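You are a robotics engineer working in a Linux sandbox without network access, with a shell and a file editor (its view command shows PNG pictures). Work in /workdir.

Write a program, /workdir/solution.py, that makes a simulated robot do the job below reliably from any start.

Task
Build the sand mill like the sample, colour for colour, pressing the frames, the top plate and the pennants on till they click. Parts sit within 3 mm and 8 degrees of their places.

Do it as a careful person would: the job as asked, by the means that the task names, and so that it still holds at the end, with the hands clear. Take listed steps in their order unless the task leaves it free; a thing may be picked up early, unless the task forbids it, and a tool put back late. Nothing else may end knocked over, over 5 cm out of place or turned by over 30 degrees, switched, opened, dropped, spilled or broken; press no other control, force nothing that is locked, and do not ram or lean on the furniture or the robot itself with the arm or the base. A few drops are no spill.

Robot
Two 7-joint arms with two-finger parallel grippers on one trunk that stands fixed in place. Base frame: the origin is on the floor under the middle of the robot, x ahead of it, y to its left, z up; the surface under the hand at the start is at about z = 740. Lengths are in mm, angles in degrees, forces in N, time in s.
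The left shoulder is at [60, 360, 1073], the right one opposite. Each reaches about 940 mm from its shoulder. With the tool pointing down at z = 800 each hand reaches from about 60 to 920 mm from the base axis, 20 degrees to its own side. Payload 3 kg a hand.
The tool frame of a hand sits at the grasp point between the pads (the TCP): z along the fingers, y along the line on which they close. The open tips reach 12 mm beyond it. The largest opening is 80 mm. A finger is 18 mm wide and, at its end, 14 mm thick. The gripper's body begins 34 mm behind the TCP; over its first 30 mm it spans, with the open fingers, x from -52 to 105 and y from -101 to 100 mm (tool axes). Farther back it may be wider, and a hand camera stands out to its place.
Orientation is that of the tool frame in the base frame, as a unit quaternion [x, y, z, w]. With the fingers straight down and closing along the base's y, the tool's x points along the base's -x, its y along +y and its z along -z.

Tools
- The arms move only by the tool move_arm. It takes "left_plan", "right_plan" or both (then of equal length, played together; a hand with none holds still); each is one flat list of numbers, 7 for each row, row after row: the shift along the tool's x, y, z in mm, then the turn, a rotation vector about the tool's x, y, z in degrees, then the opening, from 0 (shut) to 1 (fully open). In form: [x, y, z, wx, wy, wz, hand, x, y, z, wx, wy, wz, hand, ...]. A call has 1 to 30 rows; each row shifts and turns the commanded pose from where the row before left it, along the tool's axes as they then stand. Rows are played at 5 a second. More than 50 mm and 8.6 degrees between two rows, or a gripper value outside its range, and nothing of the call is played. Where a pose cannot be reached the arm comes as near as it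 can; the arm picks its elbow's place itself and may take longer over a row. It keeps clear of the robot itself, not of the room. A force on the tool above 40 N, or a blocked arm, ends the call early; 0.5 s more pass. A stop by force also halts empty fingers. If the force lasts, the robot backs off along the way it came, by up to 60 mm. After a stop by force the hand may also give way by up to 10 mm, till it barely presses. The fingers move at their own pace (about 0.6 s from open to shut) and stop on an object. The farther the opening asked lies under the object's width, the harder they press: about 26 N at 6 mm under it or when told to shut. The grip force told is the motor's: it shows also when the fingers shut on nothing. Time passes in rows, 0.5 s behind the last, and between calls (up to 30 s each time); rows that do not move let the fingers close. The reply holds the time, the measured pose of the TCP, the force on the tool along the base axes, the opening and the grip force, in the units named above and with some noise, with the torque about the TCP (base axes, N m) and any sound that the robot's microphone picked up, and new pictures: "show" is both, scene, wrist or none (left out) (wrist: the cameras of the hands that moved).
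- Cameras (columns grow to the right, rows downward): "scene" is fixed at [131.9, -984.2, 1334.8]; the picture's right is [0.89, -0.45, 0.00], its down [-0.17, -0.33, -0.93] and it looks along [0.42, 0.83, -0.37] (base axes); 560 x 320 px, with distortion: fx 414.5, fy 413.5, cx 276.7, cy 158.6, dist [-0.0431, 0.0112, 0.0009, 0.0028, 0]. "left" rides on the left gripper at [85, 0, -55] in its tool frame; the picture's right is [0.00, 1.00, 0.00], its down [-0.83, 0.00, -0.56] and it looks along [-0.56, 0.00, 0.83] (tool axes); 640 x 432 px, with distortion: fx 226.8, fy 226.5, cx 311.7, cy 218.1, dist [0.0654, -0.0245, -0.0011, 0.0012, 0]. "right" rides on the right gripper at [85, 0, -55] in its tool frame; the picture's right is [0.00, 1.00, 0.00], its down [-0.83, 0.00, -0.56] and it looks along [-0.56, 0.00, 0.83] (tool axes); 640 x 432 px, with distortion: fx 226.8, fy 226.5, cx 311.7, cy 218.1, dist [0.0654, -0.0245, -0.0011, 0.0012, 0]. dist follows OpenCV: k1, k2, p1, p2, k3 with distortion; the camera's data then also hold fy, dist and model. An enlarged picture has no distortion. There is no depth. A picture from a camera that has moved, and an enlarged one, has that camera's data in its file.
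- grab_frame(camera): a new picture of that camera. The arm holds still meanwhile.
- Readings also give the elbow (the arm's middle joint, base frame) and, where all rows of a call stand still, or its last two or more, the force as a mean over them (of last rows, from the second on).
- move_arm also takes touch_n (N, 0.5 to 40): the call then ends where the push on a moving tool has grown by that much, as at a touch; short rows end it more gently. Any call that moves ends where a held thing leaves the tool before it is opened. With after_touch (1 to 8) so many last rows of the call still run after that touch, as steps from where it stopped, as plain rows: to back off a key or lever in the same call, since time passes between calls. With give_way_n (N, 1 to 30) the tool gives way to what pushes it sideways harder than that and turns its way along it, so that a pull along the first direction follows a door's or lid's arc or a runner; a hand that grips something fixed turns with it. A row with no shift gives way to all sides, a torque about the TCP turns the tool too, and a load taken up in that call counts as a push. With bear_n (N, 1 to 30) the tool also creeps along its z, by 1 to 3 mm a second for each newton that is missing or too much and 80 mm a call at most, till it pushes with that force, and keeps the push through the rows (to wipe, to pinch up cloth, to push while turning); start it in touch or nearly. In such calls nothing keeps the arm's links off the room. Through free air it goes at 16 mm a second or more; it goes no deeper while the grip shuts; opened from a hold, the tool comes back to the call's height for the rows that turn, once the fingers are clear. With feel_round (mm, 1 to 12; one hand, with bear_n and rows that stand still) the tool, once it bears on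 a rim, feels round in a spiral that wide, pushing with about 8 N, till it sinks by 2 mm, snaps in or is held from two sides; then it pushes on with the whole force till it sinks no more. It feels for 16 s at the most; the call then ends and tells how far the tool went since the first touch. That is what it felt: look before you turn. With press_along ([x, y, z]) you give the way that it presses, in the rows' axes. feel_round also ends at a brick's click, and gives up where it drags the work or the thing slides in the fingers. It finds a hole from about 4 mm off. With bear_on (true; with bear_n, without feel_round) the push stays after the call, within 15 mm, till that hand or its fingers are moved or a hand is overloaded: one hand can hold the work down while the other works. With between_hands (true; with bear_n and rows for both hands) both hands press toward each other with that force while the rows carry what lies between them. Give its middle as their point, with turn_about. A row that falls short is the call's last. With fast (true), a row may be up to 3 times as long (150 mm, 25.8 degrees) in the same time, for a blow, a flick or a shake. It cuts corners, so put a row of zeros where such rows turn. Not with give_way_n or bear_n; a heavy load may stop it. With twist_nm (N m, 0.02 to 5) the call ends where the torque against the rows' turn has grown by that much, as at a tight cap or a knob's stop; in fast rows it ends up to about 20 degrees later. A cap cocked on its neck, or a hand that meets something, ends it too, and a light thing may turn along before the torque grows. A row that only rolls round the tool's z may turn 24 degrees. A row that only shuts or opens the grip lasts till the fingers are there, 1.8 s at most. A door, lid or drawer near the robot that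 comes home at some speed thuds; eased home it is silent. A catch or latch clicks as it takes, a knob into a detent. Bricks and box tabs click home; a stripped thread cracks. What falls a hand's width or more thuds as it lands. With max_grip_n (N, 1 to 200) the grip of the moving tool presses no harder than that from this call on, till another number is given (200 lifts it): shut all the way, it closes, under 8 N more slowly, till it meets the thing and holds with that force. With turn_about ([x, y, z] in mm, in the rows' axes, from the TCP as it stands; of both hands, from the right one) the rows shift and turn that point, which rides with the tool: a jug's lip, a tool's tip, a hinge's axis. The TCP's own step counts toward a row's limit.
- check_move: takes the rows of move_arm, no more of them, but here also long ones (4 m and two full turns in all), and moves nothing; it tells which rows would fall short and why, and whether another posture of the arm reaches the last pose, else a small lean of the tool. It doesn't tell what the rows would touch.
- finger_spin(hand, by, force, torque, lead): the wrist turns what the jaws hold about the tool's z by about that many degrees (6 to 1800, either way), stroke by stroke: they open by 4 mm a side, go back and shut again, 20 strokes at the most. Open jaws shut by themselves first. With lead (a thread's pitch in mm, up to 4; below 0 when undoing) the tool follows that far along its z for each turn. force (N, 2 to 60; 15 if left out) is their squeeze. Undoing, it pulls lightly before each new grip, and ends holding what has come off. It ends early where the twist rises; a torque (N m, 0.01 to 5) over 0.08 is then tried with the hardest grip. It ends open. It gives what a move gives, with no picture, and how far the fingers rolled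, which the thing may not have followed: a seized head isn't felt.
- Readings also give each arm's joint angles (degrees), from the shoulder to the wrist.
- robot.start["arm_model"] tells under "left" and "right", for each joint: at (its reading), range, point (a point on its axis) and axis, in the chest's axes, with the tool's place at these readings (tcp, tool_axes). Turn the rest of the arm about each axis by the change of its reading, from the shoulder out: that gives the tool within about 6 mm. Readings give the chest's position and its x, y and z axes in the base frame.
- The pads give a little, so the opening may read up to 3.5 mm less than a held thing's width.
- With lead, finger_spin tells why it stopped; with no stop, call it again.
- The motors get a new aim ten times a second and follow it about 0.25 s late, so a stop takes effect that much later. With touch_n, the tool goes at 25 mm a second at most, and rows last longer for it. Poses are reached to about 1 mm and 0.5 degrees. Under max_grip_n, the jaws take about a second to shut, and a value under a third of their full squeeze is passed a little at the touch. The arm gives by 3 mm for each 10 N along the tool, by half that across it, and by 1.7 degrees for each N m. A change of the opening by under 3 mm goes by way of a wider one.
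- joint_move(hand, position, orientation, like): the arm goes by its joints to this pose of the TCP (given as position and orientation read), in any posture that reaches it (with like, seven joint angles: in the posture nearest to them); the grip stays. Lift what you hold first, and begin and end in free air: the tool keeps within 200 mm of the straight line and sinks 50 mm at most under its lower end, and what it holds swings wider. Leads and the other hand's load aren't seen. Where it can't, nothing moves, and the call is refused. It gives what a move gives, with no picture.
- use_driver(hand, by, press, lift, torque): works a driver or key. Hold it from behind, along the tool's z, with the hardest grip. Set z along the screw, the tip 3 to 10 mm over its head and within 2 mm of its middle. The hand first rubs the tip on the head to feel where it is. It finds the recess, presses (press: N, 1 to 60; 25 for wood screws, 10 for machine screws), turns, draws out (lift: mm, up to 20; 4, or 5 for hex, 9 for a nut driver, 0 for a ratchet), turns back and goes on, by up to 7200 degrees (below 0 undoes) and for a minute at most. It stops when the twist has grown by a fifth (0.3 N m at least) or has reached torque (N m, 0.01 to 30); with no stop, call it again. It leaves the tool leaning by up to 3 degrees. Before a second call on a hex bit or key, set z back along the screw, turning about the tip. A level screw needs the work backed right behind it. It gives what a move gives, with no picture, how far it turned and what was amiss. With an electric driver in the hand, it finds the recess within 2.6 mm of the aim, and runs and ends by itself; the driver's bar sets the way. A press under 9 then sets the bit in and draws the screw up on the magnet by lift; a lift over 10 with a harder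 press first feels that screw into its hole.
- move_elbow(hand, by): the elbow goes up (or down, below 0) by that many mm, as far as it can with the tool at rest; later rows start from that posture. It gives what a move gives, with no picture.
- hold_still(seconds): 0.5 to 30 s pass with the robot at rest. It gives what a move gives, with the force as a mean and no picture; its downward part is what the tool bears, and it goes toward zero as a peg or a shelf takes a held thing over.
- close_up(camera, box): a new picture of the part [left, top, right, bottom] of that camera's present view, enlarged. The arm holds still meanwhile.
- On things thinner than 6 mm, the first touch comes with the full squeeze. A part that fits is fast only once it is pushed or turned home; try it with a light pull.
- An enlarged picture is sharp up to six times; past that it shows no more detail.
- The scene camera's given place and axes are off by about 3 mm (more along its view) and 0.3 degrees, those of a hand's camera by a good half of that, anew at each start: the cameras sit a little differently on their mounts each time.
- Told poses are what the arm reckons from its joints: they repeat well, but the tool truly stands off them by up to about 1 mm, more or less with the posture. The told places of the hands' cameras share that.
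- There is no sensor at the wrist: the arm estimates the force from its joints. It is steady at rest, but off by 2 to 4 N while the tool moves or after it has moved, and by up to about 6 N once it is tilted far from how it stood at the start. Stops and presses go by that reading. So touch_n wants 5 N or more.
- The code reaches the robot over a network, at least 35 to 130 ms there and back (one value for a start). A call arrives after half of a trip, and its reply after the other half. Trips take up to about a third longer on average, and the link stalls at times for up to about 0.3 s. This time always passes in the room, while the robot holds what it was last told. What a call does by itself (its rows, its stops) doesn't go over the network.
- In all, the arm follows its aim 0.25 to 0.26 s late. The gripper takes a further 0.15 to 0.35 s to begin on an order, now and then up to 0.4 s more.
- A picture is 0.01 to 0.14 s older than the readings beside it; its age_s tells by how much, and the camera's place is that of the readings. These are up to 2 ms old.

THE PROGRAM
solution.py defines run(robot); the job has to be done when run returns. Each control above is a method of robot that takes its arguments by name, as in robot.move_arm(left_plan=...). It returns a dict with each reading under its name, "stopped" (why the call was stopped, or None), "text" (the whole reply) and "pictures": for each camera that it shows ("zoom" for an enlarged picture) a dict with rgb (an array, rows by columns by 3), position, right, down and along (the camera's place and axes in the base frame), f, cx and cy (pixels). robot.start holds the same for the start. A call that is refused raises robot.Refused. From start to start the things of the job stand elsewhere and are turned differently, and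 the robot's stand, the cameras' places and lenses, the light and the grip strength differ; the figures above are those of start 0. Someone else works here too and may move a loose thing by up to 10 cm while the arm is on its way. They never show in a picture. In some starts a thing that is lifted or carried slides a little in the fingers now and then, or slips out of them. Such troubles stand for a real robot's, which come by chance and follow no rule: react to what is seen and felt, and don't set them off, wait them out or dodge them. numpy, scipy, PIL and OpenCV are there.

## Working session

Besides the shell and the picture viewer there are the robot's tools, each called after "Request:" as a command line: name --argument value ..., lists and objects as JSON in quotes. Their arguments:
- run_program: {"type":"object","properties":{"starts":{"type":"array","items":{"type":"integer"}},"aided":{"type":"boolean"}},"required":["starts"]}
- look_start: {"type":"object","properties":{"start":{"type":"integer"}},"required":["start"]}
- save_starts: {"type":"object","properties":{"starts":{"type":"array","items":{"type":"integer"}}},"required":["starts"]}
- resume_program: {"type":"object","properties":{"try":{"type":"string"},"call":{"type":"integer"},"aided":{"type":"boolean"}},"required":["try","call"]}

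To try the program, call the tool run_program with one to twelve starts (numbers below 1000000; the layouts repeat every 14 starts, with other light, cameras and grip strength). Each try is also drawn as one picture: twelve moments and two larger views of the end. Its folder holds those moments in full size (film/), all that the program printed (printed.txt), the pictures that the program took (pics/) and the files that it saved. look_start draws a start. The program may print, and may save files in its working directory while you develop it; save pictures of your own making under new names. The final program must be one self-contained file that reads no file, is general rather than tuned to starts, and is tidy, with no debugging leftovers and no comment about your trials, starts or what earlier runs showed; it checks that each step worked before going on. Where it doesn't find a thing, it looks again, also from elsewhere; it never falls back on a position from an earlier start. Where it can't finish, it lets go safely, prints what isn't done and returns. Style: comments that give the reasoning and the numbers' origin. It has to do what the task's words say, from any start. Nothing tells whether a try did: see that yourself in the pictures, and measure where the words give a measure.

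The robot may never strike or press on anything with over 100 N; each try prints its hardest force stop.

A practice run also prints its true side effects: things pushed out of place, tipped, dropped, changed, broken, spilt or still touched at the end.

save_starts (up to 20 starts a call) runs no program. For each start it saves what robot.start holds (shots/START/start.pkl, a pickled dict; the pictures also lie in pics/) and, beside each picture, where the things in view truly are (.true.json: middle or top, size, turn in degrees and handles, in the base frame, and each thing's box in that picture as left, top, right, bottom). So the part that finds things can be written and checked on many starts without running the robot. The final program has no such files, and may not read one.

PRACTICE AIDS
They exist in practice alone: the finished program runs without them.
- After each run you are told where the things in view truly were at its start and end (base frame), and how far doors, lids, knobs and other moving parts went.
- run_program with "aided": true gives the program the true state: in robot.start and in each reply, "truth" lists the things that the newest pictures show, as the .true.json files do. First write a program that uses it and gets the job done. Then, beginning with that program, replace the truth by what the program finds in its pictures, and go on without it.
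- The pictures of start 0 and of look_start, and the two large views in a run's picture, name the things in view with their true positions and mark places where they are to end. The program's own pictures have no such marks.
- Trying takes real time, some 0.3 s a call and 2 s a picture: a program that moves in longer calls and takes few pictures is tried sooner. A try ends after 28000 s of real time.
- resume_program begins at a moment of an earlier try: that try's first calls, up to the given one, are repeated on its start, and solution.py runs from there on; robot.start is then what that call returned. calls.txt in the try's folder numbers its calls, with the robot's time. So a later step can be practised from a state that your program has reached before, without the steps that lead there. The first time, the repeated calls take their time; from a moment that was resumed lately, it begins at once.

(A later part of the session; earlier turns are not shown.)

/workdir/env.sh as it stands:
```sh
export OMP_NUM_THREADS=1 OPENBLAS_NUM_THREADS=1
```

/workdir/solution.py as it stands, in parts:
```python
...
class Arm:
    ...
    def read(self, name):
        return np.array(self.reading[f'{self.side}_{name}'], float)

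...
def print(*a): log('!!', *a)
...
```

```bash
cd /workdir && . ./env.sh && grep -A24 "MOVE purple pail" runs/042_start148/log.txt | head -34 | cut -c1-220; echo; grep -h "MOVE purple pail" runs/0*_start{8,22,50,64,106,120}/log.txt | cut -c1-200; grep -B12 -A16 "heard pop" runs/042_start141/log.txt | cut -c1-200
```

```text
[156s c94 p43] MOVE purple pail seat left cost 14.6 w32 s0 [  65. -169.    6.] yaw-102 pitch-56 roll0 -> [40. -0. 30.] yaw15 pitch30 roll0
[169s c97 p43]   STOP left None ['row 5 (row 5: joint 6 at its end (1 is at the shoulder); short by 4.0 mm and 4.0 degrees)'] [  60. -161.   47.] yaw-90 pitch-53 roll5 [ 96.4  68.5 -57.3 132.8  -5.3 -32.6 -99.4]
[169s c97 p43] !! purple pail: out of reach
[183s c106 p45]   measure purple pail [  77.2 -145.6    3.5] y-9.4 t88.1 moved[ 7.1 -1.8  1.3] s0.67 
[183s c107 p46]   measure red pennant [ -70.1 -155.4  -11.8] y61.8 t0.0 moved[0.7 0.  0. ] s0.85 
[192s c113 p49]   check white pan [ 0.8 -0.2 -0.1] [0.1 0.2 0.2] s0.78
[201s c116 p49] MOVE purple pail ASIDE right cost 15.5 w32 s0 [  73. -169.    7.] yaw79 pitch28 roll0 -> [  87. -100.   24.] yaw-135 pitch-60 roll0
[209s c120 p50]   measure purple pail [  76.3 -145.     2.3] y-9.1 t88.0 moved[-0.9  0.6 -1.2] s0.86 
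[216s c126 p51]   held d [0.  0.1 0.5] [-0.1  0.8 -0.2] gap 30.4 s0.74 
[224s c130 p52]   held d [-0.2 -0.   0. ] [ 0.  -0.2  0. ] gap 30.4 s0.78 
[230s c135 p53]   measure purple pail [ 89.1 -98.6   0.3] y-134.4 t0.0 moved[ 0.1 -0.2 -1.2] s0.87 
[230s c136 p53] MOVE purple pail seat right cost 0.0 w32 s0 [ 89. -99.  26.] yaw165 pitch0 roll0 -> [42.  0. 30.] yaw165 pitch0 roll0
[238s c140 p54]   measure purple pail [ 89.5 -98.9   0.3] y-135.1 t0.0 moved[ 0.4 -0.3  0.1] s0.70 
[244s c146 p55]   held d [-0.4 -0.1 -0.5] [0.2 0.1 0. ] gap 29.8 s0.77 
[248s c148 p56]   held d [-0.  -0.1 -0. ] [ 0.2 -0.  -0. ] gap 29.8 s0.69 
[248s c149 p57]   base teal foot [-0.8  0.4 -0.4] y0.0 t0.0 d [ 0.3  0.3 -0.5] s0.94 
[257s c159 p57]   lower True off [0.8 0.4 3.8] F [-0.1  0.  -0.9] calls 10
[259s c162 p58]   check purple pail [0.5 0.6 1.2] [ 0.1 -0.8  0. ] s0.81
[278s c165 p58] MOVE blue frame seat left cost 19.0 w12 s-10 [53. 75. 33.] yaw-5 pitch10 roll-0 -> [  7. -15.  57.] yaw90 pitch10 roll0
[285s c168 p59]   measure blue frame [ 71.5 114.4  -0.5] y85.1 t0.0 moved[-0.8  1.6 -0.2] s0.79 
[294s c175 p60]   held d [-0.3 -0.1  0.3] [ 0.4 -0.7 -0.5] gap 11.5 s0.68 
[300s c179 p61]   held d [-0.  0. -0.] [-0.1  0.1  0.2] gap 11.5 s0.72 
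[300s c180 p62]   base teal foot [-0.9  0.6 -0.3] y0.1 t0.0 d [-0.1  0.2  0.1] s0.88 
[309s c189 p62]   lower True off [-0.3 -0.   3. ] F [-0.2  1.1  1.8] calls 9
[312s c192 p63]   check blue frame [-0.1  0.1  1.1] [0.1 0.1 0.1] s0.89
[322s c204 p63]   heard snap
[322s c204 p63]   press True left [-22.  -0.  94.] yaw62 pitch0 roll0 calls 8 z95.2/lag1.5/F[-1  0  4] z94.1/lag1.1/F[-1  0  4]
[323s c206 p63] MOVE yellow wheel seat left cost 0.3 w76 s0 [-229.    3.   22.] yaw90 pitch-0 roll-0 -> [-22.   1.  56.] yaw90 pitch-0 roll-0
[328s c208 p64]   measure yellow wheel [-230.1    2.8   18.2] y-0.2 t1.5 moved[-1.4 -0.5  0.1] s0.77 
[334s c214 p65]   held d [-0.5  0.1 -0.7] [-0.8  0.   0. ] gap 74.9 s0.78 
[338s c216 p66]   held d [ 0.  -0.   0.1] [-0.  0.  0.] gap 74.9 s0.78 
[338s c217 p67]   base blue frame [-21.6   0.5  24. ] y-0.4 t0.0 d [ 0.4 -0.1  0.3] s0.86 
[358s c240 p67]   lower True off [ 0.7  0.6 -0.1] F [-0.6 -0.5  2.6] calls 23
[361s c243 p68]   check yellow wheel [1.  0.1 0.3] [ 0.   0.2 -0.1] s0.95

[137s c85 p40] MOVE purple pail seat right cost 9.0 w32 s0 [  66. -167.    6.] yaw78 pitch56 roll0 -> [43.  0. 29.] yaw-150 pitch-30 roll0
[146s c95 p42] MOVE purple pail seat left cost 11.0 w32 s0 [  65. -169.    6.] yaw-103 pitch-56 roll0 -> [43. -2. 29.] yaw30 pitch30 roll-0
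[137s c92 p40] MOVE purple pail seat left cost 11.0 w32 s0 [  66. -167.    6.] yaw-102 pitch-56 roll0 -> [43. -1. 29.] yaw30 pitch30 roll0
[195s c114 p49] MOVE purple pail seat left cost 13.6 w32 s0 [  74. -169.    7.] yaw80 pitch36 roll0 -> [42.  0. 29.] yaw180 pitch-50 roll-0
[250s c151 p59] MOVE purple pail seat left cost 0.0 w32 s0 [ 16. -98.  26.] yaw15 pitch-0 roll-0 -> [45.  0. 30.] yaw15 pitch0 roll0
[173s c95 p42] MOVE purple pail seat left cost 11.0 w32 s0 [  66. -167.    6.] yaw-102 pitch-56 roll0 -> [42.  0. 29.] yaw30 pitch30 roll-0
[146s c94 p41] MOVE purple pail seat left cost 10.9 w32 s0 [  65. -168.    6.] yaw-102 pitch-56 roll0 -> [42. -0. 30.] yaw30 pitch30 roll0
[186s c115 p47] MOVE purple pail ASIDE right cost 14.6 w32 s0 [  72. -169.    7.] yaw79 pitch28 roll0 -> [  87. -100.   24.] yaw-135 pitch-60 roll0
[215s c135 p51] MOVE purple pail seat right cost 0.0 w32 s0 [ 88. -99.  26.] yaw165 pitch-0 roll-0 -> [44.  1. 31.] yaw165 pitch0 roll-0
[190s c94 p41] MOVE purple pail seat left cost 14.7 w32 s0 [  65. -167.    6.] yaw-102 pitch-56 roll0 -> [40. -1. 30.] yaw15 pitch30 roll-0
[227s c116 p49] MOVE purple pail ASIDE left cost 16.6 w29 s0 [  76. -150.    8.] yaw79 pitch-9 roll0 -> [ 13. -85.  18.] yaw120 pitch-14 roll0
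[266s c133 p53] MOVE purple pail seat left cost 9.2 w32 s0 [  23. -101.   18.] yaw-60 pitch-57 roll0 -> [40. -1. 30.] yaw15 pitch30 roll-0
[456s c396 p82]   held d [ 0.   0.1 -0.1] [ 0.   0.1 -0. ] gap 47.2 s0.79 
[456s c397 p83]   base green frame [-21.1  -0.4 127.9] y0.4 t0.0 d [ 0.7 -0.5 -0.3] s0.89 
[466s c407 p83]   lower True off [-0.3  0.5  2.4] F [-0.1 -0.4 -2.7] calls 10
[469s c410 p84]   check white top plate [0.1 0.2 1.7] [ 0.   0.  -0.1] s0.97
[479s c422 p84]   heard snap
[479s c422 p84]   press True right [-21.  -1. 203.] yaw-180 pitch-0 roll0 calls 8 z203.7/lag1.6/F[-2  1  2] z202.8/lag1.4/F[-2 -1  3]
[480s c424 p84] MOVE yellow hopper seat right cost 0.0 w54 s0 [233. -61.  38.] yaw150 pitch0 roll-0 -> [-21.  -0. 218.] yaw150 pitch0 roll0
[487s c426 p85]   measure yellow hopper [233.1 -61.2   0.1] y-9.6 t0.0 moved[ 0.1  0.2 -0.1] s0.75 
[493s c432 p86]   held d [-0.6 -0.1 -0.7] [ 0.3 -0.2  0. ] gap 52.8 s0.79 
[498s c435 p87]   held d [-0.1 -0.1 -0. ] [ 0.1 -0.1  0. ] gap 52.8 s0.73 
[498s c436 p88]   base white top plate [-20.8  -0.4 180.8] y0.5 t0.0 d [0.3 0.  0.9] s0.89 
[511s c451 p88]   lower True off [-0.6 -0.7 -1. ] F [-1.2  0.2 -1. ] calls 15
[512s c452 p88]   heard pop
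[514s c454 p89]   check yellow hopper [ 0.1  0.9 -0.1] [-0.1  0.  -0. ] s0.96
[537s c467 p89]   heard snap
[537s c467 p89]   press False left [-21. -23.  64.] yaw-91 pitch-71 roll-0 calls 2 z65.1/lag0.4/F[-1 -1  0] z64.4/lag0.4/F[-2  0  1]
[551s c476 p89] MOVE green sieve seat right cost 0.9 w54 s0 [136. -34.  20.] yaw120 pitch0 roll-0 -> [-21.  -0. 234.] yaw150 pitch-0 roll-0
[557s c479 p90]   measure green sieve [136.1 -33.6   0.4] y10.9 t0.0 moved[-0.1  0.2 -0. ] s0.75 
[563s c485 p91]   held d [-0.6 -0.3 -1.1] [1.6 0.  0. ] gap 52.8 s0.73 
[568s c488 p92]   held d [ 0.  0. -0.] [ 0.  -0.1 -0. ] gap 52.8 s0.71 
[568s c489 p93]   base yellow hopper [-19.8   0.3 181.5] y147.3 t0.0 d [ 1.   0.7 -0.3] s0.93 
[579s c502 p93]   lower True off [-0.7  0.7 -0.1] F [-1.2 -1.3 -0.8] calls 13
[582s c505 p94]   check green sieve [-0.3  0.1 -0.6] [ 0.  -0.1  0. ] s0.98
[582s c506 p94] MOVE red pennant seat right cost 0.3 w4 s0 [ 140. -121.   31.] yaw119 pitch0 roll0 -> [ 23.  -0. 221.] yaw-180 pitch-0 roll-0
[586s c508 p95]   measure red pennant [ 140.2 -120.5    0.2] y-61.1 t0.0 moved[0.  0.2 0.1] s0.91 
[593s c514 p96]   held d [-0.1  0.1 -0.1] [-0. -0. -3.] gap 3.1 s0.73 
[598s c517 p97]   held d [ 0. -0. -0.] [0.  0.1 0. ] gap 3.1 s0.79 
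[598s c518 p98]   base white top plate [-20.   -0.  180.8] y0.5 t0.0 d [0.7 0.4 0.1] s0.95 
[607s c527 p98]   lower True off [-0.4  0.5  3.9] F [-2.1  0.2 -3.1] calls 9grep: runs/0*_start22/log.txt: No such file or directory
```

```bash
cd /workdir && cat build.sh && ls src dev && wc -l src/*.py && awk 'length > 120 {print FILENAME": "FNR": "length}' src/*.py | head -20; . ./env.sh; python3 -m pyflakes --version 2>/dev/null
```

```text
#!/bin/bash
# build.sh [final]
cd /workdir; cat src/*.py > solution.py; [ "$1" = final ] || cat dev/hooks.py >> solution.py
python3 -c "import ast;ast.parse(open('solution.py').read())" && wc -l solution.py
dev:
base.py
bias.py
e1.py
e2.py
e3.py
e4.py
e5.py
early.py
ed.py
ehead.py
evset.py
final.py
fing.py
fing2.py
flagev.py
flags.pkl
flagset.py
flagshow.py
footfit.py
heldev.py
heldstat.py
hooks.py
joints.py
kin.py
layouts.py
lg.sh
lib.py
mc.py
mc2.py
measure.py
miss.sh
mkset.py
mont.py
ortho.py
plan2.sh
rbuild.sh
refit.py
refit2.py
refit3.py
runlib.py
set.pkl
show.py
showset.py
sim.py
sum.sh
t.py
tfind.py
tplan.py
tzoom.py
whiteev.py
whiteset.py
x1.py
xbuild.sh
xhead.py

src:
a_geometry.py
b_parts.py
c_vision.py
d_find.py
e_arm.py
f_plan.py
g_bench.py
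h_job.py
   241 src/a_geometry.py
   148 src/b_parts.py
   236 src/c_vision.py
   242 src/d_find.py
   308 src/e_arm.py
   318 src/f_plan.py
   327 src/g_bench.py
   565 src/h_job.py
  2385 total
```

```bash
cd /workdir && ./build.sh final && wc solution.py && grep -n -i -E "\b(start [0-9]+|starts|trial|tried|try [0-9]|earlier run|debug|TODO|XXX|log\(|open\(|pickle|truth|imwrite|save)\b" solution.py | head -40
```

```text
2385 solution.py
  2385  15437 122087 solution.py
817:    which it rests on the floor, or even stands flat, are tried as well and are favoured."""
834:        tried = []
836:            if len(tried) < 2 and not any(close_to(kind, T, U, 4, 10) for U in tried):
837:                tried.append(T)
1683:        """Which of these parts is near this point?  Toppled poses are tried only if others fail."""
1722:            tried = []
1723:            while len(tried) < 5:
1726:                         if on_table(s) and abs(s[0] - x) < 150 and all(norm(s - t) > 25 for t in tried)]
1729:                tried.append(fresh[0])
2162:        """A part that catches on a rim is lifted and tried a little aside; dragging it would pop joints."""
2259:        """A joint that has popped open clicks again only under a push on its own part, so all are tried."""
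```

```bash
cd /workdir && . ./env.sh && cat > /tmp/unused.py <<'EOF'
import ast,re,collections
src=open('solution.py').read()
t=ast.parse(src)
defs=[]
for n in t.body:
    if isinstance(n,(ast.FunctionDef,ast.ClassDef)):
        defs.append(n.name)
        if isinstance(n,ast.ClassDef):
            for m in n.body:
                if isinstance(m,ast.FunctionDef): defs.append(m.name)
    elif isinstance(n,ast.Assign):
        for tg in n.targets:
            for x in ast.walk(tg):
                if isinstance(x,ast.Name): defs.append(x.id)
    elif isinstance(n,(ast.Import,ast.ImportFrom)):
        for a in n.names: defs.append(a.asname or a.name)
uses=collections.Counter()
for x in ast.walk(t):
    if isinstance(x,ast.Name) and isinstance(x.ctx,ast.Load): uses[x.id]+=1
    if isinstance(x,ast.Attribute) and isinstance(x.ctx,ast.Load): uses[x.attr]+=1
print('unused top', [d for d in defs if not uses[d] and not d.startswith('__')])
# unused locals / args / attrs
for f in ast.walk(t):
    if isinstance(f,ast.FunctionDef):
        st={x.id for x in ast.walk(f) if isinstance(x,ast.Name) and isinstance(x.ctx,ast.Store)}|{a.arg for a in f.args.args}
        ld={x.id for x in ast.walk(f) if isinstance(x,ast.Name) and isinstance(x.ctx,ast.Load)}
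        u=[s for s in st-ld if s not in('_','self')]
        if u: print(f.name,f.lineno,u)
attrs={x.attr for x in ast.walk(t) if isinstance(x,ast.Attribute) and isinstance(x.ctx,ast.Store)}
print('unused attrs',[a for a in attrs if not uses[a]])
EOF
python3 /tmp/unused.py; grep -n "print(" solution.py; sed -n 1,60p solution.py
```

```text
unused top ['run']
edges_seen 936 ['eye']
unused attrs []
2318:            print(f'{part}: {trouble}')
2380:        print('Stopped:', trouble)
2385:    print('Not done: ' + '; '.join(undone) if undone else 'The sand mill is built.')
"""Builds the toy sand mill like its sample.

Every part is found by fitting a small solid model to the hand cameras' pictures.  A grasp is then
chosen that suits both the place where the part lies and its seat on the mill; where there is none,
the part is first set down on a free spot in a better pose.  Before a part is seated, it and the mill
are measured again with the same camera, so that slips in the fingers and camera errors cancel.

Lengths are in mm, angles in degrees, forces in N.  Poses are 4 x 4 matrices.
"""
import collections
import contextlib
import functools
import itertools
import re

import cv2
import numpy as np
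from scipy.ndimage import maximum_filter1d
from scipy.spatial import ConvexHull, Delaunay
from scipy.spatial.transform import Rotation

# ----------------------------------------------------------------------------------------------
# Poses
# ----------------------------------------------------------------------------------------------

X, Y, Z = np.eye(3)


def pose(rotation=None, position=(0, 0, 0)):
    T = np.eye(4)
    if rotation is not None:
        T[:3, :3] = rotation
    T[:3, 3] = position
    return T


def shift(*vector):
    return pose(position=np.ravel(vector))


def rotation_by(vector):
    """Rotation matrix of a rotation vector in radians."""
    return cv2.Rodrigues(np.asarray(vector, float))[0]


def turn(axis, degrees):
    return pose(rotation_by(np.radians(degrees) * np.asarray(axis)))


def inv(T):
    return pose(T[:3, :3].T, -T[:3, :3].T @ T[:3, 3])


def apply(T, points):
    return np.asarray(points) @ T[:3, :3].T + T[:3, 3]


def norm(v):
    v = np.asarray(v)
    return np.sqrt(np.einsum('...i,...i', v, v))
```

```bash
cd /workdir && sed -n 925,960p solution.py
```

```text
class PadEdges:
    """Those edges of the black pads that the hand's camera sees, in the form that `fit` takes."""

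    def __init__(self, gap):
        lines = np.array([[(9, 9.45, -3.6), (9, 9.45, 8.2)], [(9, 3, 9.7), (9, 8.7, 9.7)],
                          [(-9, 2, -5.1), (-9, 5.5, -5.1)]]) + (0, gap / 2, 0)
        lines = np.vstack([lines, lines * (1, -1, 1)])
        self.edge = np.vstack([np.linspace(a, b, 20) for a, b in lines])
        self.tangent = np.repeat(unit(lines[:, 1] - lines[:, 0]), 20, axis=0)
        self.length, self.centre = np.ones(len(self.edge)), np.zeros(3)

    def edges_seen(self, eye):
        return np.arange(len(self.edge)), True


class Arm:
    """One arm with its gripper and camera.  All poses are in the work frame."""

    def __init__(self, robot, side, work):
        self.robot, self.side, self.work = robot, side, work
        self.reading = dict(robot.start)
        self.lens = robot.start['pictures'][side]
        self.mount, self.gains = CAMERA, np.ones(3)
        self.mirror = 1 if side == 'left' else -1
        self.body = BODY_POINTS * (1, self.mirror, 1)
        self.aim, self.opening = self.tool, WIDEST   # what the arm was last told
        self.heard = ''                              # all sounds so far
        model = robot.start['arm_model'][side]
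        self.shoulder_in_base = np.add(robot.start['chest position'], model['point'][1])
        # The arms mirror each other, so their last joints count in opposite senses.
        sense = -np.sign(np.dot(model['axis'][6], model['tool_axes'][2]))
        self.twist_range = sorted(sense * np.array(model['range'][6]))
        self.easy_joints = list(model['at'])

    def read(self, name):
        return np.array(self.reading[f'{self.side}_{name}'], float)
```

Request:
run_program --starts '[200,201,202,203,204,205,206,207,208,209,210,211]' --aided false

```text
start 200: the program ran to its end; ended at 640 s after 554 calls; force stops 0; side effects: none; picture: runs/043_start200/film.png
truly, at the start (base frame, mm): white catch pan middle [600.0, -166.0, 760.0], turned -45.0 degrees; purple pail middle [502.0, -117.0, 754.0], turned -54.0 degrees; yellow mill wheel middle [502.0, 88.0, 770.0], turned -45.0 degrees; pink mill wheel middle [374.0, -9.0, 758.0], turned -56.0 degrees; orange mill wheel middle [572.0, 18.0, 770.0], turned -45.0 degrees; yellow hopper middle [807.0, -256.0, 773.0], turned -45.0 degrees; green sieve middle [745.0, -190.0, 760.0], turned 140.0 degrees; blue frame middle [637.0, 84.0, 776.0], turned 131.0 degrees; red frame middle [774.0, -9.0, 781.0], turned 143.0 degrees; green frame middle [548.0, 167.0, 781.0], turned -72.0 degrees; white top plate middle [541.0, -75.0, 761.0], turned -45.0 degrees; red pennant middle [750.0, -327.0, 782.0], turned 135.0 degrees; red pennant middle [679.0, -220.0, 782.0], turned -39.0 degrees; sample mill middle [852.0, -155.0, 878.0], turned -45.0 degrees; teal mill foot middle [662.0, -75.0, 767.0], turned -45.0 degrees; mill work board middle [663.0, -73.0, 751.0], turned -45.0 degrees
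truly, at the end (base frame, mm): white catch pan middle [645.0, -61.0, 765.0], turned -45.0 degrees; purple pail middle [691.0, -105.0, 771.0], turned -9.0 degrees; yellow mill wheel middle [646.0, -60.0, 805.0], turned -45.0 degrees; pink mill wheel middle [648.0, -61.0, 857.0], turned -45.0 degrees; orange mill wheel middle [646.0, -59.0, 909.0], turned -44.0 degrees; yellow hopper middle [646.0, -60.0, 952.0], turned -45.0 degrees; green sieve middle [646.0, -61.0, 974.0], turned -145.0 degrees; blue frame middle [646.0, -60.0, 805.0], turned -45.0 degrees; red frame middle [646.0, -60.0, 857.0], turned 135.0 degrees; green frame middle [646.0, -60.0, 909.0], turned -45.0 degrees; white top plate middle [646.0, -60.0, 941.0], turned -45.0 degrees; red pennant middle [620.0, -34.0, 973.0], turned -44.0 degrees; red pennant middle [682.0, -96.0, 973.0], turned -44.0 degrees
The sand mill is built.

start 201: the program ran to its end; ended at 781 s after 608 calls; force stops 0; side effects: none; picture: runs/043_start201/film.png
truly, at the start (base frame, mm): white catch pan middle [630.0, -95.0, 760.0], turned -2.0 degrees; purple pail middle [874.0, -138.0, 754.0], turned -46.0 degrees; yellow mill wheel middle [717.0, 158.0, 770.0], turned -90.0 degrees; pink mill wheel middle [639.0, 191.0, 770.0], turned -92.0 degrees; orange mill wheel middle [717.0, 58.0, 770.0], turned -90.0 degrees; yellow hopper middle [690.0, -302.0, 773.0], turned -90.0 degrees; green sieve middle [682.0, -207.0, 760.0], turned -90.0 degrees; blue frame middle [854.0, 72.0, 779.0], turned 168.0 degrees; red frame middle [794.0, -99.0, 781.0], turned -93.0 degrees; green frame middle [789.0, 152.0, 781.0], turned 92.0 degrees; white top plate middle [630.0, 15.0, 761.0], turned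 -90.0 degrees; red pennant middle [575.0, -92.0, 770.0], turned -61.0 degrees; red pennant middle [605.0, -331.0, 782.0], turned 141.0 degrees; sample mill middle [793.0, -261.0, 878.0], turned -90.0 degrees; paddle wheel axle middle [675.0, -459.0, 770.0], turned -90.0 degrees; teal mill foot middle [715.0, -71.0, 767.0], turned -90.0 degrees
truly, at the end (base frame, mm): white catch pan middle [717.0, -51.0, 765.0], turned 90.0 degrees; purple pail middle [716.0, -113.0, 771.0], turned 52.0 degrees; yellow mill wheel middle [716.0, -49.0, 805.0], turned -90.0 degrees; pink mill wheel middle [716.0, -51.0, 857.0], turned -90.0 degrees; orange mill wheel middle [716.0, -50.0, 909.0], turned -90.0 degrees; yellow hopper middle [715.0, -49.0, 952.0], turned -89.0 degrees; green sieve middle [716.0, -49.0, 974.0], turned -90.0 degrees; blue frame middle [716.0, -50.0, 805.0], turned 90.0 degrees; red frame middle [716.0, -50.0, 857.0], turned -90.0 degrees; green frame middle [716.0, -50.0, 909.0], turned 89.0 degrees; white top plate middle [716.0, -50.0, 941.0], turned -91.0 degrees; red pennant middle [715.0, -101.0, 973.0], turned -91.0 degrees; red pennant middle [716.0, -13.0, 973.0], turned -90.0 degrees
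green frame: it has moved
The sand mill is built.

start 202: the program ran to its end; ended at 710 s after 609 calls; force stops 0; side effects: none; picture: runs/043_start202/film.png
truly, at the start (base frame, mm): white catch pan middle [630.0, 5.0, 760.0], turned -2.0 degrees; purple pail middle [594.0, -108.0, 766.0], turned -54.0 degrees; yellow mill wheel middle [717.0, 258.0, 770.0], turned -90.0 degrees; pink mill wheel middle [622.0, 261.0, 770.0], turned 5.0 degrees; orange mill wheel middle [757.0, 160.0, 770.0], turned 60.0 degrees; yellow hopper middle [690.0, -202.0, 773.0], turned -90.0 degrees; green sieve middle [689.0, -114.0, 760.0], turned -170.0 degrees; blue frame middle [839.0, 158.0, 781.0], turned -100.0 degrees; red frame middle [858.0, 44.0, 778.0], turned -66.0 degrees; green frame middle [859.0, 279.0, 778.0], turned 180.0 degrees; white top plate middle [630.0, 115.0, 761.0], turned -90.0 degrees; red pennant middle [579.0, 121.0, 770.0], turned 108.0 degrees; red pennant middle [783.0, -38.0, 782.0], turned 126.0 degrees; sample mill middle [793.0, -161.0, 878.0], turned -90.0 degrees; paddle wheel axle middle [675.0, -359.0, 770.0], turned -90.0 degrees; teal mill foot middle [715.0, 29.0, 767.0], turned -90.0 degrees
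truly, at the end (base frame, mm): white catch pan middle [716.0, 50.0, 765.0], turned -90.0 degrees; purple pail middle [716.0, -15.0, 771.0], turned -54.0 degrees; yellow mill wheel middle [716.0, 50.0, 805.0], turned -90.0 degrees; pink mill wheel middle [716.0, 49.0, 857.0], turned 91.0 degrees; orange mill wheel middle [716.0, 50.0, 909.0], turned 90.0 degrees; yellow hopper middle [715.0, 50.0, 952.0], turned -90.0 degrees; green sieve middle [716.0, 49.0, 974.0], turned -63.0 degrees; blue frame middle [716.0, 49.0, 805.0], turned -90.0 degrees; red frame middle [716.0, 49.0, 857.0], turned -90.0 degrees; green frame middle [716.0, 49.0, 909.0], turned 90.0 degrees; white top plate middle [716.0, 49.0, 941.0], turned -90.0 degrees; red pennant middle [716.0, -1.0, 973.0], turned -90.0 degrees; red pennant middle [716.0, 87.0, 973.0], turned -90.0 degrees
orange wheel: stopped in row 9 (left hand): the held thing left the tool; the commanded pose is now the measured one
white top plate: stopped in row 11 (left hand): the held thing left the tool; the commanded pose is now the measured one
The sand mill is built.

start 203: the program ran to its end; ended at 808 s after 612 calls; force stops 0; side effects: none; picture: runs/043_start203/film.png
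truly, at the start (base frame, mm): white catch pan middle [736.0, -342.0, 756.0], turned 56.0 degrees; purple pail middle [717.0, 98.0, 754.0], turned 42.0 degrees; yellow mill wheel middle [471.0, 109.0, 770.0], turned 32.0 degrees; pink mill wheel middle [459.0, 14.0, 770.0], turned -45.0 degrees; orange mill wheel middle [522.0, 71.0, 770.0], turned -138.0 degrees; yellow hopper middle [807.0, -256.0, 773.0], turned -45.0 degrees; green sieve middle [735.0, -195.0, 760.0], turned -45.0 degrees; blue frame middle [627.0, 49.0, 781.0], turned -117.0 degrees; red frame middle [740.0, -16.0, 781.0], turned -126.0 degrees; green frame middle [567.0, 185.0, 781.0], turned -176.0 degrees; white top plate middle [527.0, -35.0, 761.0], turned -138.0 degrees; red pennant middle [604.0, -211.0, 770.0], turned 139.0 degrees; red pennant middle [785.0, -61.0, 782.0], turned -92.0 degrees; sample mill middle [852.0, -155.0, 878.0], turned -45.0 degrees; teal mill foot middle [662.0, -75.0, 767.0], turned -45.0 degrees; mill work board middle [663.0, -73.0, 751.0], turned -45.0 degrees
truly, at the end (base frame, mm): white catch pan middle [647.0, -59.0, 765.0], turned 135.0 degrees; purple pail middle [692.0, -105.0, 771.0], turned 160.0 degrees; yellow mill wheel middle [648.0, -59.0, 805.0], turned -45.0 degrees; pink mill wheel middle [647.0, -60.0, 857.0], turned -45.0 degrees; orange mill wheel middle [647.0, -60.0, 909.0], turned 135.0 degrees; yellow hopper middle [647.0, -59.0, 952.0], turned -46.0 degrees; green sieve middle [647.0, -59.0, 974.0], turned -46.0 degrees; blue frame middle [647.0, -60.0, 805.0], turned 135.0 degrees; red frame middle [647.0, -60.0, 857.0], turned 135.0 degrees; green frame middle [647.0, -60.0, 909.0], turned 135.0 degrees; white top plate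 middle [647.0, -60.0, 941.0], turned -45.0 degrees; red pennant middle [683.0, -96.0, 973.0], turned -44.0 degrees; red pennant middle [621.0, -34.0, 973.0], turned -46.0 degrees
white top plate: stopped in row 4 (right hand): the held thing left the tool; the commanded pose is now the measured one
The sand mill is built.

start 204: the program ran to its end; ended at 936 s after 702 calls; force stops 0; side effects: none; picture: runs/043_start204/film.png
truly, at the start (base frame, mm): white catch pan middle [586.0, 50.0, 759.0], turned 1.0 degrees; purple pail middle [559.0, 11.0, 755.0], turned -100.0 degrees; yellow mill wheel middle [717.0, 308.0, 770.0], turned -90.0 degrees; pink mill wheel middle [642.0, 318.0, 770.0], turned -38.0 degrees; orange mill wheel middle [692.0, 197.0, 770.0], turned -80.0 degrees; yellow hopper middle [710.0, -178.0, 772.0], turned -82.0 degrees; green sieve middle [805.0, 103.0, 760.0], turned 2.0 degrees; blue frame middle [829.0, 7.0, 781.0], turned -5.0 degrees; red frame middle [794.0, 215.0, 781.0], turned 71.0 degrees; green frame middle [817.0, 318.0, 781.0], turned 91.0 degrees; white top plate middle [630.0, 165.0, 761.0], turned -90.0 degrees; red pennant middle [566.0, 146.0, 770.0], turned -28.0 degrees; red pennant middle [587.0, -143.0, 770.0], turned -36.0 degrees; sample mill middle [793.0, -111.0, 878.0], turned -90.0 degrees; paddle wheel axle middle [675.0, -309.0, 770.0], turned -90.0 degrees; teal mill foot middle [715.0, 79.0, 767.0], turned -90.0 degrees
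truly, at the end (base frame, mm): white catch pan middle [715.0, 100.0, 765.0], turned -91.0 degrees; purple pail middle [716.0, 36.0, 771.0], turned 79.0 degrees; yellow mill wheel middle [716.0, 100.0, 805.0], turned -90.0 degrees; pink mill wheel middle [716.0, 100.0, 857.0], turned -89.0 degrees; orange mill wheel middle [716.0, 101.0, 909.0], turned -89.0 degrees; yellow hopper middle [716.0, 99.0, 952.0], turned -82.0 degrees; green sieve middle [715.0, 99.0, 974.0], turned 56.0 degrees; blue frame middle [716.0, 100.0, 805.0], turned 90.0 degrees; red frame middle [716.0, 100.0, 857.0], turned 91.0 degrees; green frame middle [716.0, 100.0, 909.0], turned 91.0 degrees; white top plate middle [716.0, 100.0, 941.0], turned -89.0 degrees; red pennant middle [716.0, 49.0, 973.0], turned -90.0 degrees; red pennant middle [715.0, 137.0, 973.0], turned -87.0 degrees
purple pail: out of reach
red frame: stopped in row 12 (left hand): the held thing left the tool; the commanded pose is now the measured one
green sieve: it has moved
The sand mill is built.

start 205: the program ran to its end; ended at 826 s after 643 calls; force stops 0; side effects: none; picture: runs/043_start205/film.png
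truly, at the start (base frame, mm): white catch pan middle [630.0, -145.0, 760.0], turned -2.0 degrees; purple pail middle [595.0, -222.0, 766.0], turned 47.0 degrees; yellow mill wheel middle [717.0, 108.0, 770.0], turned -90.0 degrees; pink mill wheel middle [625.0, 148.0, 770.0], turned 11.0 degrees; orange mill wheel middle [717.0, 8.0, 770.0], turned -90.0 degrees; yellow hopper middle [642.0, -294.0, 772.0], turned 5.0 degrees; green sieve middle [704.0, -267.0, 760.0], turned 36.0 degrees; blue frame middle [843.0, 3.0, 781.0], turned 107.0 degrees; red frame middle [865.0, -143.0, 776.0], turned -88.0 degrees; green frame middle [805.0, 108.0, 781.0], turned -87.0 degrees; white top plate middle [630.0, -35.0, 761.0], turned -90.0 degrees; red pennant middle [782.0, -198.0, 782.0], turned -17.0 degrees; red pennant middle [595.0, -377.0, 782.0], turned 152.0 degrees; sample mill middle [793.0, -311.0, 878.0], turned -90.0 degrees; paddle wheel axle middle [675.0, -509.0, 770.0], turned -90.0 degrees; teal mill foot middle [715.0, -121.0, 767.0], turned -90.0 degrees
truly, at the end (base frame, mm): white catch pan middle [716.0, -101.0, 765.0], turned 90.0 degrees; purple pail middle [715.0, -164.0, 771.0], turned 48.0 degrees; yellow mill wheel middle [715.0, -100.0, 805.0], turned -90.0 degrees; pink mill wheel middle [716.0, -100.0, 857.0], turned -91.0 degrees; orange mill wheel middle [716.0, -100.0, 909.0], turned -90.0 degrees; yellow hopper middle [715.0, -100.0, 952.0], turned 5.0 degrees; green sieve middle [715.0, -100.0, 974.0], turned 80.0 degrees; blue frame middle [716.0, -100.0, 805.0], turned 90.0 degrees; red frame middle [716.0, -100.0, 857.0], turned 90.0 degrees; green frame middle [716.0, -100.0, 909.0], turned -90.0 degrees; white top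 plate middle [716.0, -100.0, 941.0], turned -90.0 degrees; red pennant middle [715.0, -151.0, 973.0], turned -91.0 degrees; red pennant middle [716.0, -63.0, 973.0], turned -91.0 degrees
green frame: stopped in row 8 (left hand): the held thing left the tool; the commanded pose is now the measured one
green frame: stopped in row 12 (left hand): the held thing left the tool; the commanded pose is now the measured one
The sand mill is built.

start 206: the program ran to its end; ended at 659 s after 555 calls; force stops 0; side effects: none; picture: runs/043_start206/film.png
truly, at the start (base frame, mm): white catch pan middle [630.0, 5.0, 760.0], turned -2.0 degrees; purple pail middle [572.0, -86.0, 754.0], turned 22.0 degrees; yellow mill wheel middle [690.0, 294.0, 769.0], turned 82.0 degrees; pink mill wheel middle [634.0, 235.0, 770.0], turned -90.0 degrees; orange mill wheel middle [717.0, 158.0, 770.0], turned -90.0 degrees; yellow hopper middle [690.0, -202.0, 773.0], turned -90.0 degrees; green sieve middle [689.0, -113.0, 760.0], turned -150.0 degrees; blue frame middle [817.0, 122.0, 781.0], turned -59.0 degrees; red frame middle [823.0, 4.0, 781.0], turned -2.0 degrees; green frame middle [854.0, 299.0, 777.0], turned 15.0 degrees; white top plate middle [630.0, 115.0, 761.0], turned -90.0 degrees; red pennant middle [562.0, -30.0, 770.0], turned -76.0 degrees; red pennant middle [783.0, -53.0, 782.0], turned 143.0 degrees; sample mill middle [793.0, -161.0, 878.0], turned -90.0 degrees; teal mill foot middle [715.0, 29.0, 767.0], turned -90.0 degrees; mill work board middle [717.0, 30.0, 751.0], turned -90.0 degrees
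truly, at the end (base frame, mm): white catch pan middle [716.0, 50.0, 765.0], turned -90.0 degrees; purple pail middle [716.0, -14.0, 771.0], turned 22.0 degrees; yellow mill wheel middle [715.0, 50.0, 805.0], turned 90.0 degrees; pink mill wheel middle [716.0, 51.0, 857.0], turned -90.0 degrees; orange mill wheel middle [716.0, 49.0, 909.0], turned -90.0 degrees; yellow hopper middle [716.0, 50.0, 952.0], turned -90.0 degrees; green sieve middle [716.0, 50.0, 974.0], turned -105.0 degrees; blue frame middle [716.0, 50.0, 805.0], turned -90.0 degrees; red frame middle [716.0, 50.0, 857.0], turned 90.0 degrees; green frame middle [716.0, 50.0, 909.0], turned -90.0 degrees; white top plate middle [716.0, 50.0, 941.0], turned -90.0 degrees; red pennant middle [715.0, -1.0, 973.0], turned -90.0 degrees; red pennant middle [716.0, 87.0, 973.0], turned -91.0 degrees
The sand mill is built.

start 207: the program ran to its end; ended at 685 s after 546 calls; force stops 0; side effects: none; picture: runs/043_start207/film.png
truly, at the start (base frame, mm): white catch pan middle [605.0, -88.0, 760.0], turned -25.0 degrees; purple pail middle [575.0, -192.0, 754.0], turned -13.0 degrees; yellow mill wheel middle [773.0, 208.0, 770.0], turned -74.0 degrees; pink mill wheel middle [609.0, 209.0, 770.0], turned -140.0 degrees; orange mill wheel middle [717.0, 108.0, 770.0], turned -90.0 degrees; yellow hopper middle [690.0, -252.0, 773.0], turned -90.0 degrees; green sieve middle [682.0, -157.0, 760.0], turned -90.0 degrees; blue frame middle [805.0, 105.0, 781.0], turned -93.0 degrees; red frame middle [854.0, 13.0, 780.0], turned 158.0 degrees; green frame middle [868.0, 195.0, 779.0], turned 100.0 degrees; white top plate middle [601.0, 83.0, 761.0], turned -122.0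 degrees; red pennant middle [620.0, -192.0, 782.0], turned -90.0 degrees; red pennant middle [601.0, -262.0, 782.0], turned 57.0 degrees; sample mill middle [793.0, -211.0, 878.0], turned -90.0 degrees; paddle wheel axle middle [675.0, -409.0, 770.0], turned -90.0 degrees; teal mill foot middle [715.0, -21.0, 767.0], turned -90.0 degrees
truly, at the end (base frame, mm): white catch pan middle [716.0, 0.0, 765.0], turned -90.0 degrees; purple pail middle [716.0, -64.0, 771.0], turned -59.0 degrees; yellow mill wheel middle [716.0, 1.0, 805.0], turned -90.0 degrees; pink mill wheel middle [716.0, 1.0, 857.0], turned -90.0 degrees; orange mill wheel middle [716.0, 0.0, 909.0], turned -90.0 degrees; yellow hopper middle [715.0, -1.0, 952.0], turned -89.0 degrees; green sieve middle [715.0, -1.0, 974.0], turned -75.0 degrees; blue frame middle [716.0, 0.0, 805.0], turned -90.0 degrees; red frame middle [716.0, 0.0, 857.0], turned 90.0 degrees; green frame middle [716.0, 0.0, 909.0], turned 90.0 degrees; white top plate middle [716.0, 0.0, 941.0], turned -90.0 degrees; red pennant middle [715.0, 37.0, 973.0], turned -89.0 degrees; red pennant middle [716.0, -51.0, 973.0], turned -89.0 degrees
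The sand mill is built.

start 208: the program ran to its end; ended at 1514 s after 936 calls; force stops 0; side effects: none; picture: runs/043_start208/film.png
truly, at the start (base frame, mm): white catch pan middle [599.0, 62.0, 760.0], turned 13.0 degrees; purple pail middle [601.0, -69.0, 766.0], turned -3.0 degrees; yellow mill wheel middle [717.0, 308.0, 770.0], turned -90.0 degrees; pink mill wheel middle [611.0, 319.0, 770.0], turned -114.0 degrees; orange mill wheel middle [717.0, 208.0, 770.0], turned -90.0 degrees; yellow hopper middle [690.0, -152.0, 773.0], turned -90.0 degrees; green sieve middle [670.0, -79.0, 760.0], turned -3.0 degrees; blue frame middle [802.0, 156.0, 781.0], turned 72.0 degrees; red frame middle [861.0, 58.0, 778.0], turned 107.0 degrees; green frame middle [809.0, 333.0, 781.0], turned 79.0 degrees; white top plate middle [629.0, 201.0, 761.0], turned -6.0 degrees; red pennant middle [698.0, -16.0, 782.0], turned 167.0 degrees; red pennant middle [617.0, -228.0, 763.0], turned 140.0 degrees; sample mill middle [793.0, -111.0, 878.0], turned -90.0 degrees; paddle wheel axle middle [675.0, -309.0, 770.0], turned -90.0 degrees; teal mill foot middle [715.0, 79.0, 767.0], turned -90.0 degrees
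truly, at the end (base frame, mm): white catch pan middle [715.0, 99.0, 765.0], turned 90.0 degrees; purple pail middle [716.0, 36.0, 771.0], turned -2.0 degrees; yellow mill wheel middle [715.0, 99.0, 805.0], turned -90.0 degrees; pink mill wheel middle [716.0, 99.0, 857.0], turned -89.0 degrees; orange mill wheel middle [716.0, 101.0, 909.0], turned -89.0 degrees; yellow hopper middle [716.0, 100.0, 952.0], turned -90.0 degrees; green sieve middle [716.0, 101.0, 974.0], turned 0.0 degrees; blue frame middle [715.0, 100.0, 805.0], turned 90.0 degrees; red frame middle [715.0, 100.0, 857.0], turned 91.0 degrees; green frame middle [715.0, 100.0, 909.0], turned 91.0 degrees; white top plate middle [715.0, 100.0, 941.0], turned -89.0 degrees; red pennant middle [609.0, 181.0, 757.0], turned 145.0 degrees; red pennant middle [715.0, 137.0, 973.0], turned -90.0 degrees
red pennant: stopped in row 1 (left hand): the held thing left the tool; the commanded pose is now the measured one
red pennant: it has moved
Not done: the red pennant is not in its place

start 209: the program ran to its end; ended at 856 s after 665 calls; force stops 0; side effects: none; picture: runs/043_start209/film.png
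truly, at the start (base frame, mm): white catch pan middle [673.0, -35.0, 760.0], turned -56.0 degrees; purple pail middle [654.0, -138.0, 766.0], turned 36.0 degrees; yellow mill wheel middle [767.0, 208.0, 770.0], turned -90.0 degrees; pink mill wheel middle [684.0, 185.0, 770.0], turned -90.0 degrees; orange mill wheel middle [787.0, 115.0, 770.0], turned 106.0 degrees; yellow hopper middle [740.0, -252.0, 773.0], turned -90.0 degrees; green sieve middle [761.0, -139.0, 760.0], turned -93.0 degrees; blue frame middle [894.0, 94.0, 781.0], turned -61.0 degrees; red frame middle [876.0, -71.0, 781.0], turned -116.0 degrees; green frame middle [907.0, 181.0, 779.0], turned 3.0 degrees; white top plate middle [680.0, 65.0, 761.0], turned -90.0 degrees; red pennant middle [614.0, -230.0, 770.0], turned 138.0 degrees; red pennant middle [654.0, -298.0, 782.0], turned -172.0 degrees; sample mill middle [843.0, -211.0, 878.0], turned -90.0 degrees; paddle wheel axle middle [725.0, -409.0, 770.0], turned -90.0 degrees; teal mill foot middle [765.0, -21.0, 767.0], turned -90.0 degrees
truly, at the end (base frame, mm): white catch pan middle [766.0, 1.0, 765.0], turned -90.0 degrees; purple pail middle [766.0, -64.0, 771.0], turned 37.0 degrees; yellow mill wheel middle [766.0, 0.0, 805.0], turned -90.0 degrees; pink mill wheel middle [766.0, -1.0, 857.0], turned -90.0 degrees; orange mill wheel middle [766.0, -1.0, 909.0], turned 90.0 degrees; yellow hopper middle [766.0, 1.0, 952.0], turned -90.0 degrees; green sieve middle [766.0, 2.0, 974.0], turned -63.0 degrees; blue frame middle [766.0, 1.0, 805.0], turned -90.0 degrees; red frame middle [766.0, 1.0, 857.0], turned -90.0 degrees; green frame middle [766.0, 1.0, 909.0], turned -90.0 degrees; white top plate middle [766.0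, 1.0, 941.0], turned -90.0 degrees; red pennant middle [766.0, 38.0, 973.0], turned -89.0 degrees; red pennant middle [766.0, -50.0, 973.0], turned -91.0 degrees
white top plate: stopped in row 12 (left hand): the held thing left the tool; the commanded pose is now the measured one
The sand mill is built.

start 210: the program ran to its end; ended at 831 s after 640 calls; force stops 0; side effects: none; picture: runs/043_start210/film.png
truly, at the start (base frame, mm): white catch pan middle [632.0, 7.0, 758.0], turned 154.0 degrees; purple pail middle [623.0, -82.0, 759.0], turned -141.0 degrees; yellow mill wheel middle [767.0, 258.0, 770.0], turned -90.0 degrees; pink mill wheel middle [678.0, 269.0, 770.0], turned 143.0 degrees; orange mill wheel middle [767.0, 158.0, 770.0], turned -90.0 degrees; yellow hopper middle [740.0, -202.0, 773.0], turned -90.0 degrees; green sieve middle [711.0, -124.0, 760.0], turned -159.0 degrees; blue frame middle [865.0, 148.0, 781.0], turned 100.0 degrees; red frame middle [885.0, 27.0, 781.0], turned 32.0 degrees; green frame middle [911.0, 252.0, 777.0], turned 93.0 degrees; white top plate middle [680.0, 115.0, 761.0], turned -90.0 degrees; red pennant middle [618.0, -135.0, 770.0], turned 87.0 degrees; red pennant middle [650.0, -227.0, 782.0], turned -50.0 degrees; sample mill middle [843.0, -161.0, 878.0], turned -90.0 degrees; paddle wheel axle middle [725.0, -359.0, 770.0], turned -90.0 degrees; teal mill foot middle [765.0, 29.0, 767.0], turned -90.0 degrees
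truly, at the end (base frame, mm): white catch pan middle [766.0, 50.0, 765.0], turned -90.0 degrees; purple pail middle [766.0, -14.0, 771.0], turned -57.0 degrees; yellow mill wheel middle [765.0, 50.0, 805.0], turned -90.0 degrees; pink mill wheel middle [765.0, 50.0, 857.0], turned 90.0 degrees; orange mill wheel middle [766.0, 51.0, 909.0], turned 89.0 degrees; yellow hopper middle [765.0, 50.0, 952.0], turned -75.0 degrees; green sieve middle [765.0, 51.0, 974.0], turned -144.0 degrees; blue frame middle [765.0, 50.0, 805.0], turned 90.0 degrees; red frame middle [765.0, 50.0, 857.0], turned 90.0 degrees; green frame middle [765.0, 50.0, 909.0], turned 90.0 degrees; white top plate middle [765.0, 50.0, 941.0], turned -90.0 degrees; red pennant middle [765.0, -1.0, 973.0], turned -91.0 degrees; red pennant middle [766.0, 87.0, 973.0], turned -89.0 degrees
white top plate: stopped in row 9 (left hand): the held thing left the tool; the commanded pose is now the measured one
white top plate: stopped in row 4 (left hand): the held thing left the tool; the commanded pose is now the measured one
The sand mill is built.

start 211: the program ran to its end; ended at 637 s after 559 calls; force stops 0; side effects: none; picture: runs/043_start211/film.png
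truly, at the start (base frame, mm): white catch pan middle [580.0, -147.0, 757.0], turned -99.0 degrees; purple pail middle [648.0, -171.0, 766.0], turned 89.0 degrees; yellow mill wheel middle [717.0, 108.0, 770.0], turned -90.0 degrees; pink mill wheel middle [601.0, 127.0, 770.0], turned 113.0 degrees; orange mill wheel middle [717.0, 8.0, 770.0], turned -90.0 degrees; yellow hopper middle [654.0, -354.0, 772.0], turned -88.0 degrees; green sieve middle [682.0, -257.0, 760.0], turned -90.0 degrees; blue frame middle [843.0, 17.0, 781.0], turned -64.0 degrees; red frame middle [814.0, -153.0, 781.0], turned 103.0 degrees; green frame middle [834.0, 134.0, 781.0], turned -129.0 degrees; white top plate middle [621.0, 16.0, 761.0], turned 31.0 degrees; red pennant middle [589.0, -264.0, 782.0], turned -151.0 degrees; red pennant middle [571.0, -364.0, 770.0], turned 157.0 degrees; sample mill middle [793.0, -311.0, 878.0], turned -90.0 degrees; teal mill foot middle [715.0, -121.0, 767.0], turned -90.0 degrees; mill work board middle [718.0, -120.0, 751.0], turned -90.0 degrees
truly, at the end (base frame, mm): white catch pan middle [716.0, -100.0, 765.0], turned -89.0 degrees; purple pail middle [716.0, -164.0, 771.0], turned 89.0 degrees; yellow mill wheel middle [715.0, -100.0, 805.0], turned -90.0 degrees; pink mill wheel middle [716.0, -100.0, 857.0], turned 90.0 degrees; orange mill wheel middle [715.0, -100.0, 909.0], turned 90.0 degrees; yellow hopper middle [715.0, -100.0, 952.0], turned -105.0 degrees; green sieve middle [715.0, -99.0, 974.0], turned -89.0 degrees; blue frame middle [715.0, -100.0, 805.0], turned -90.0 degrees; red frame middle [715.0, -100.0, 857.0], turned 90.0 degrees; green frame middle [715.0, -100.0, 909.0], turned -90.0 degrees; white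 top plate middle [715.0, -100.0, 941.0], turned 91.0 degrees; red pennant middle [716.0, -151.0, 973.0], turned -90.0 degrees; red pennant middle [715.0, -63.0, 973.0], turned -89.0 degrees
yellow hopper: it has moved
The sand mill is built.
```

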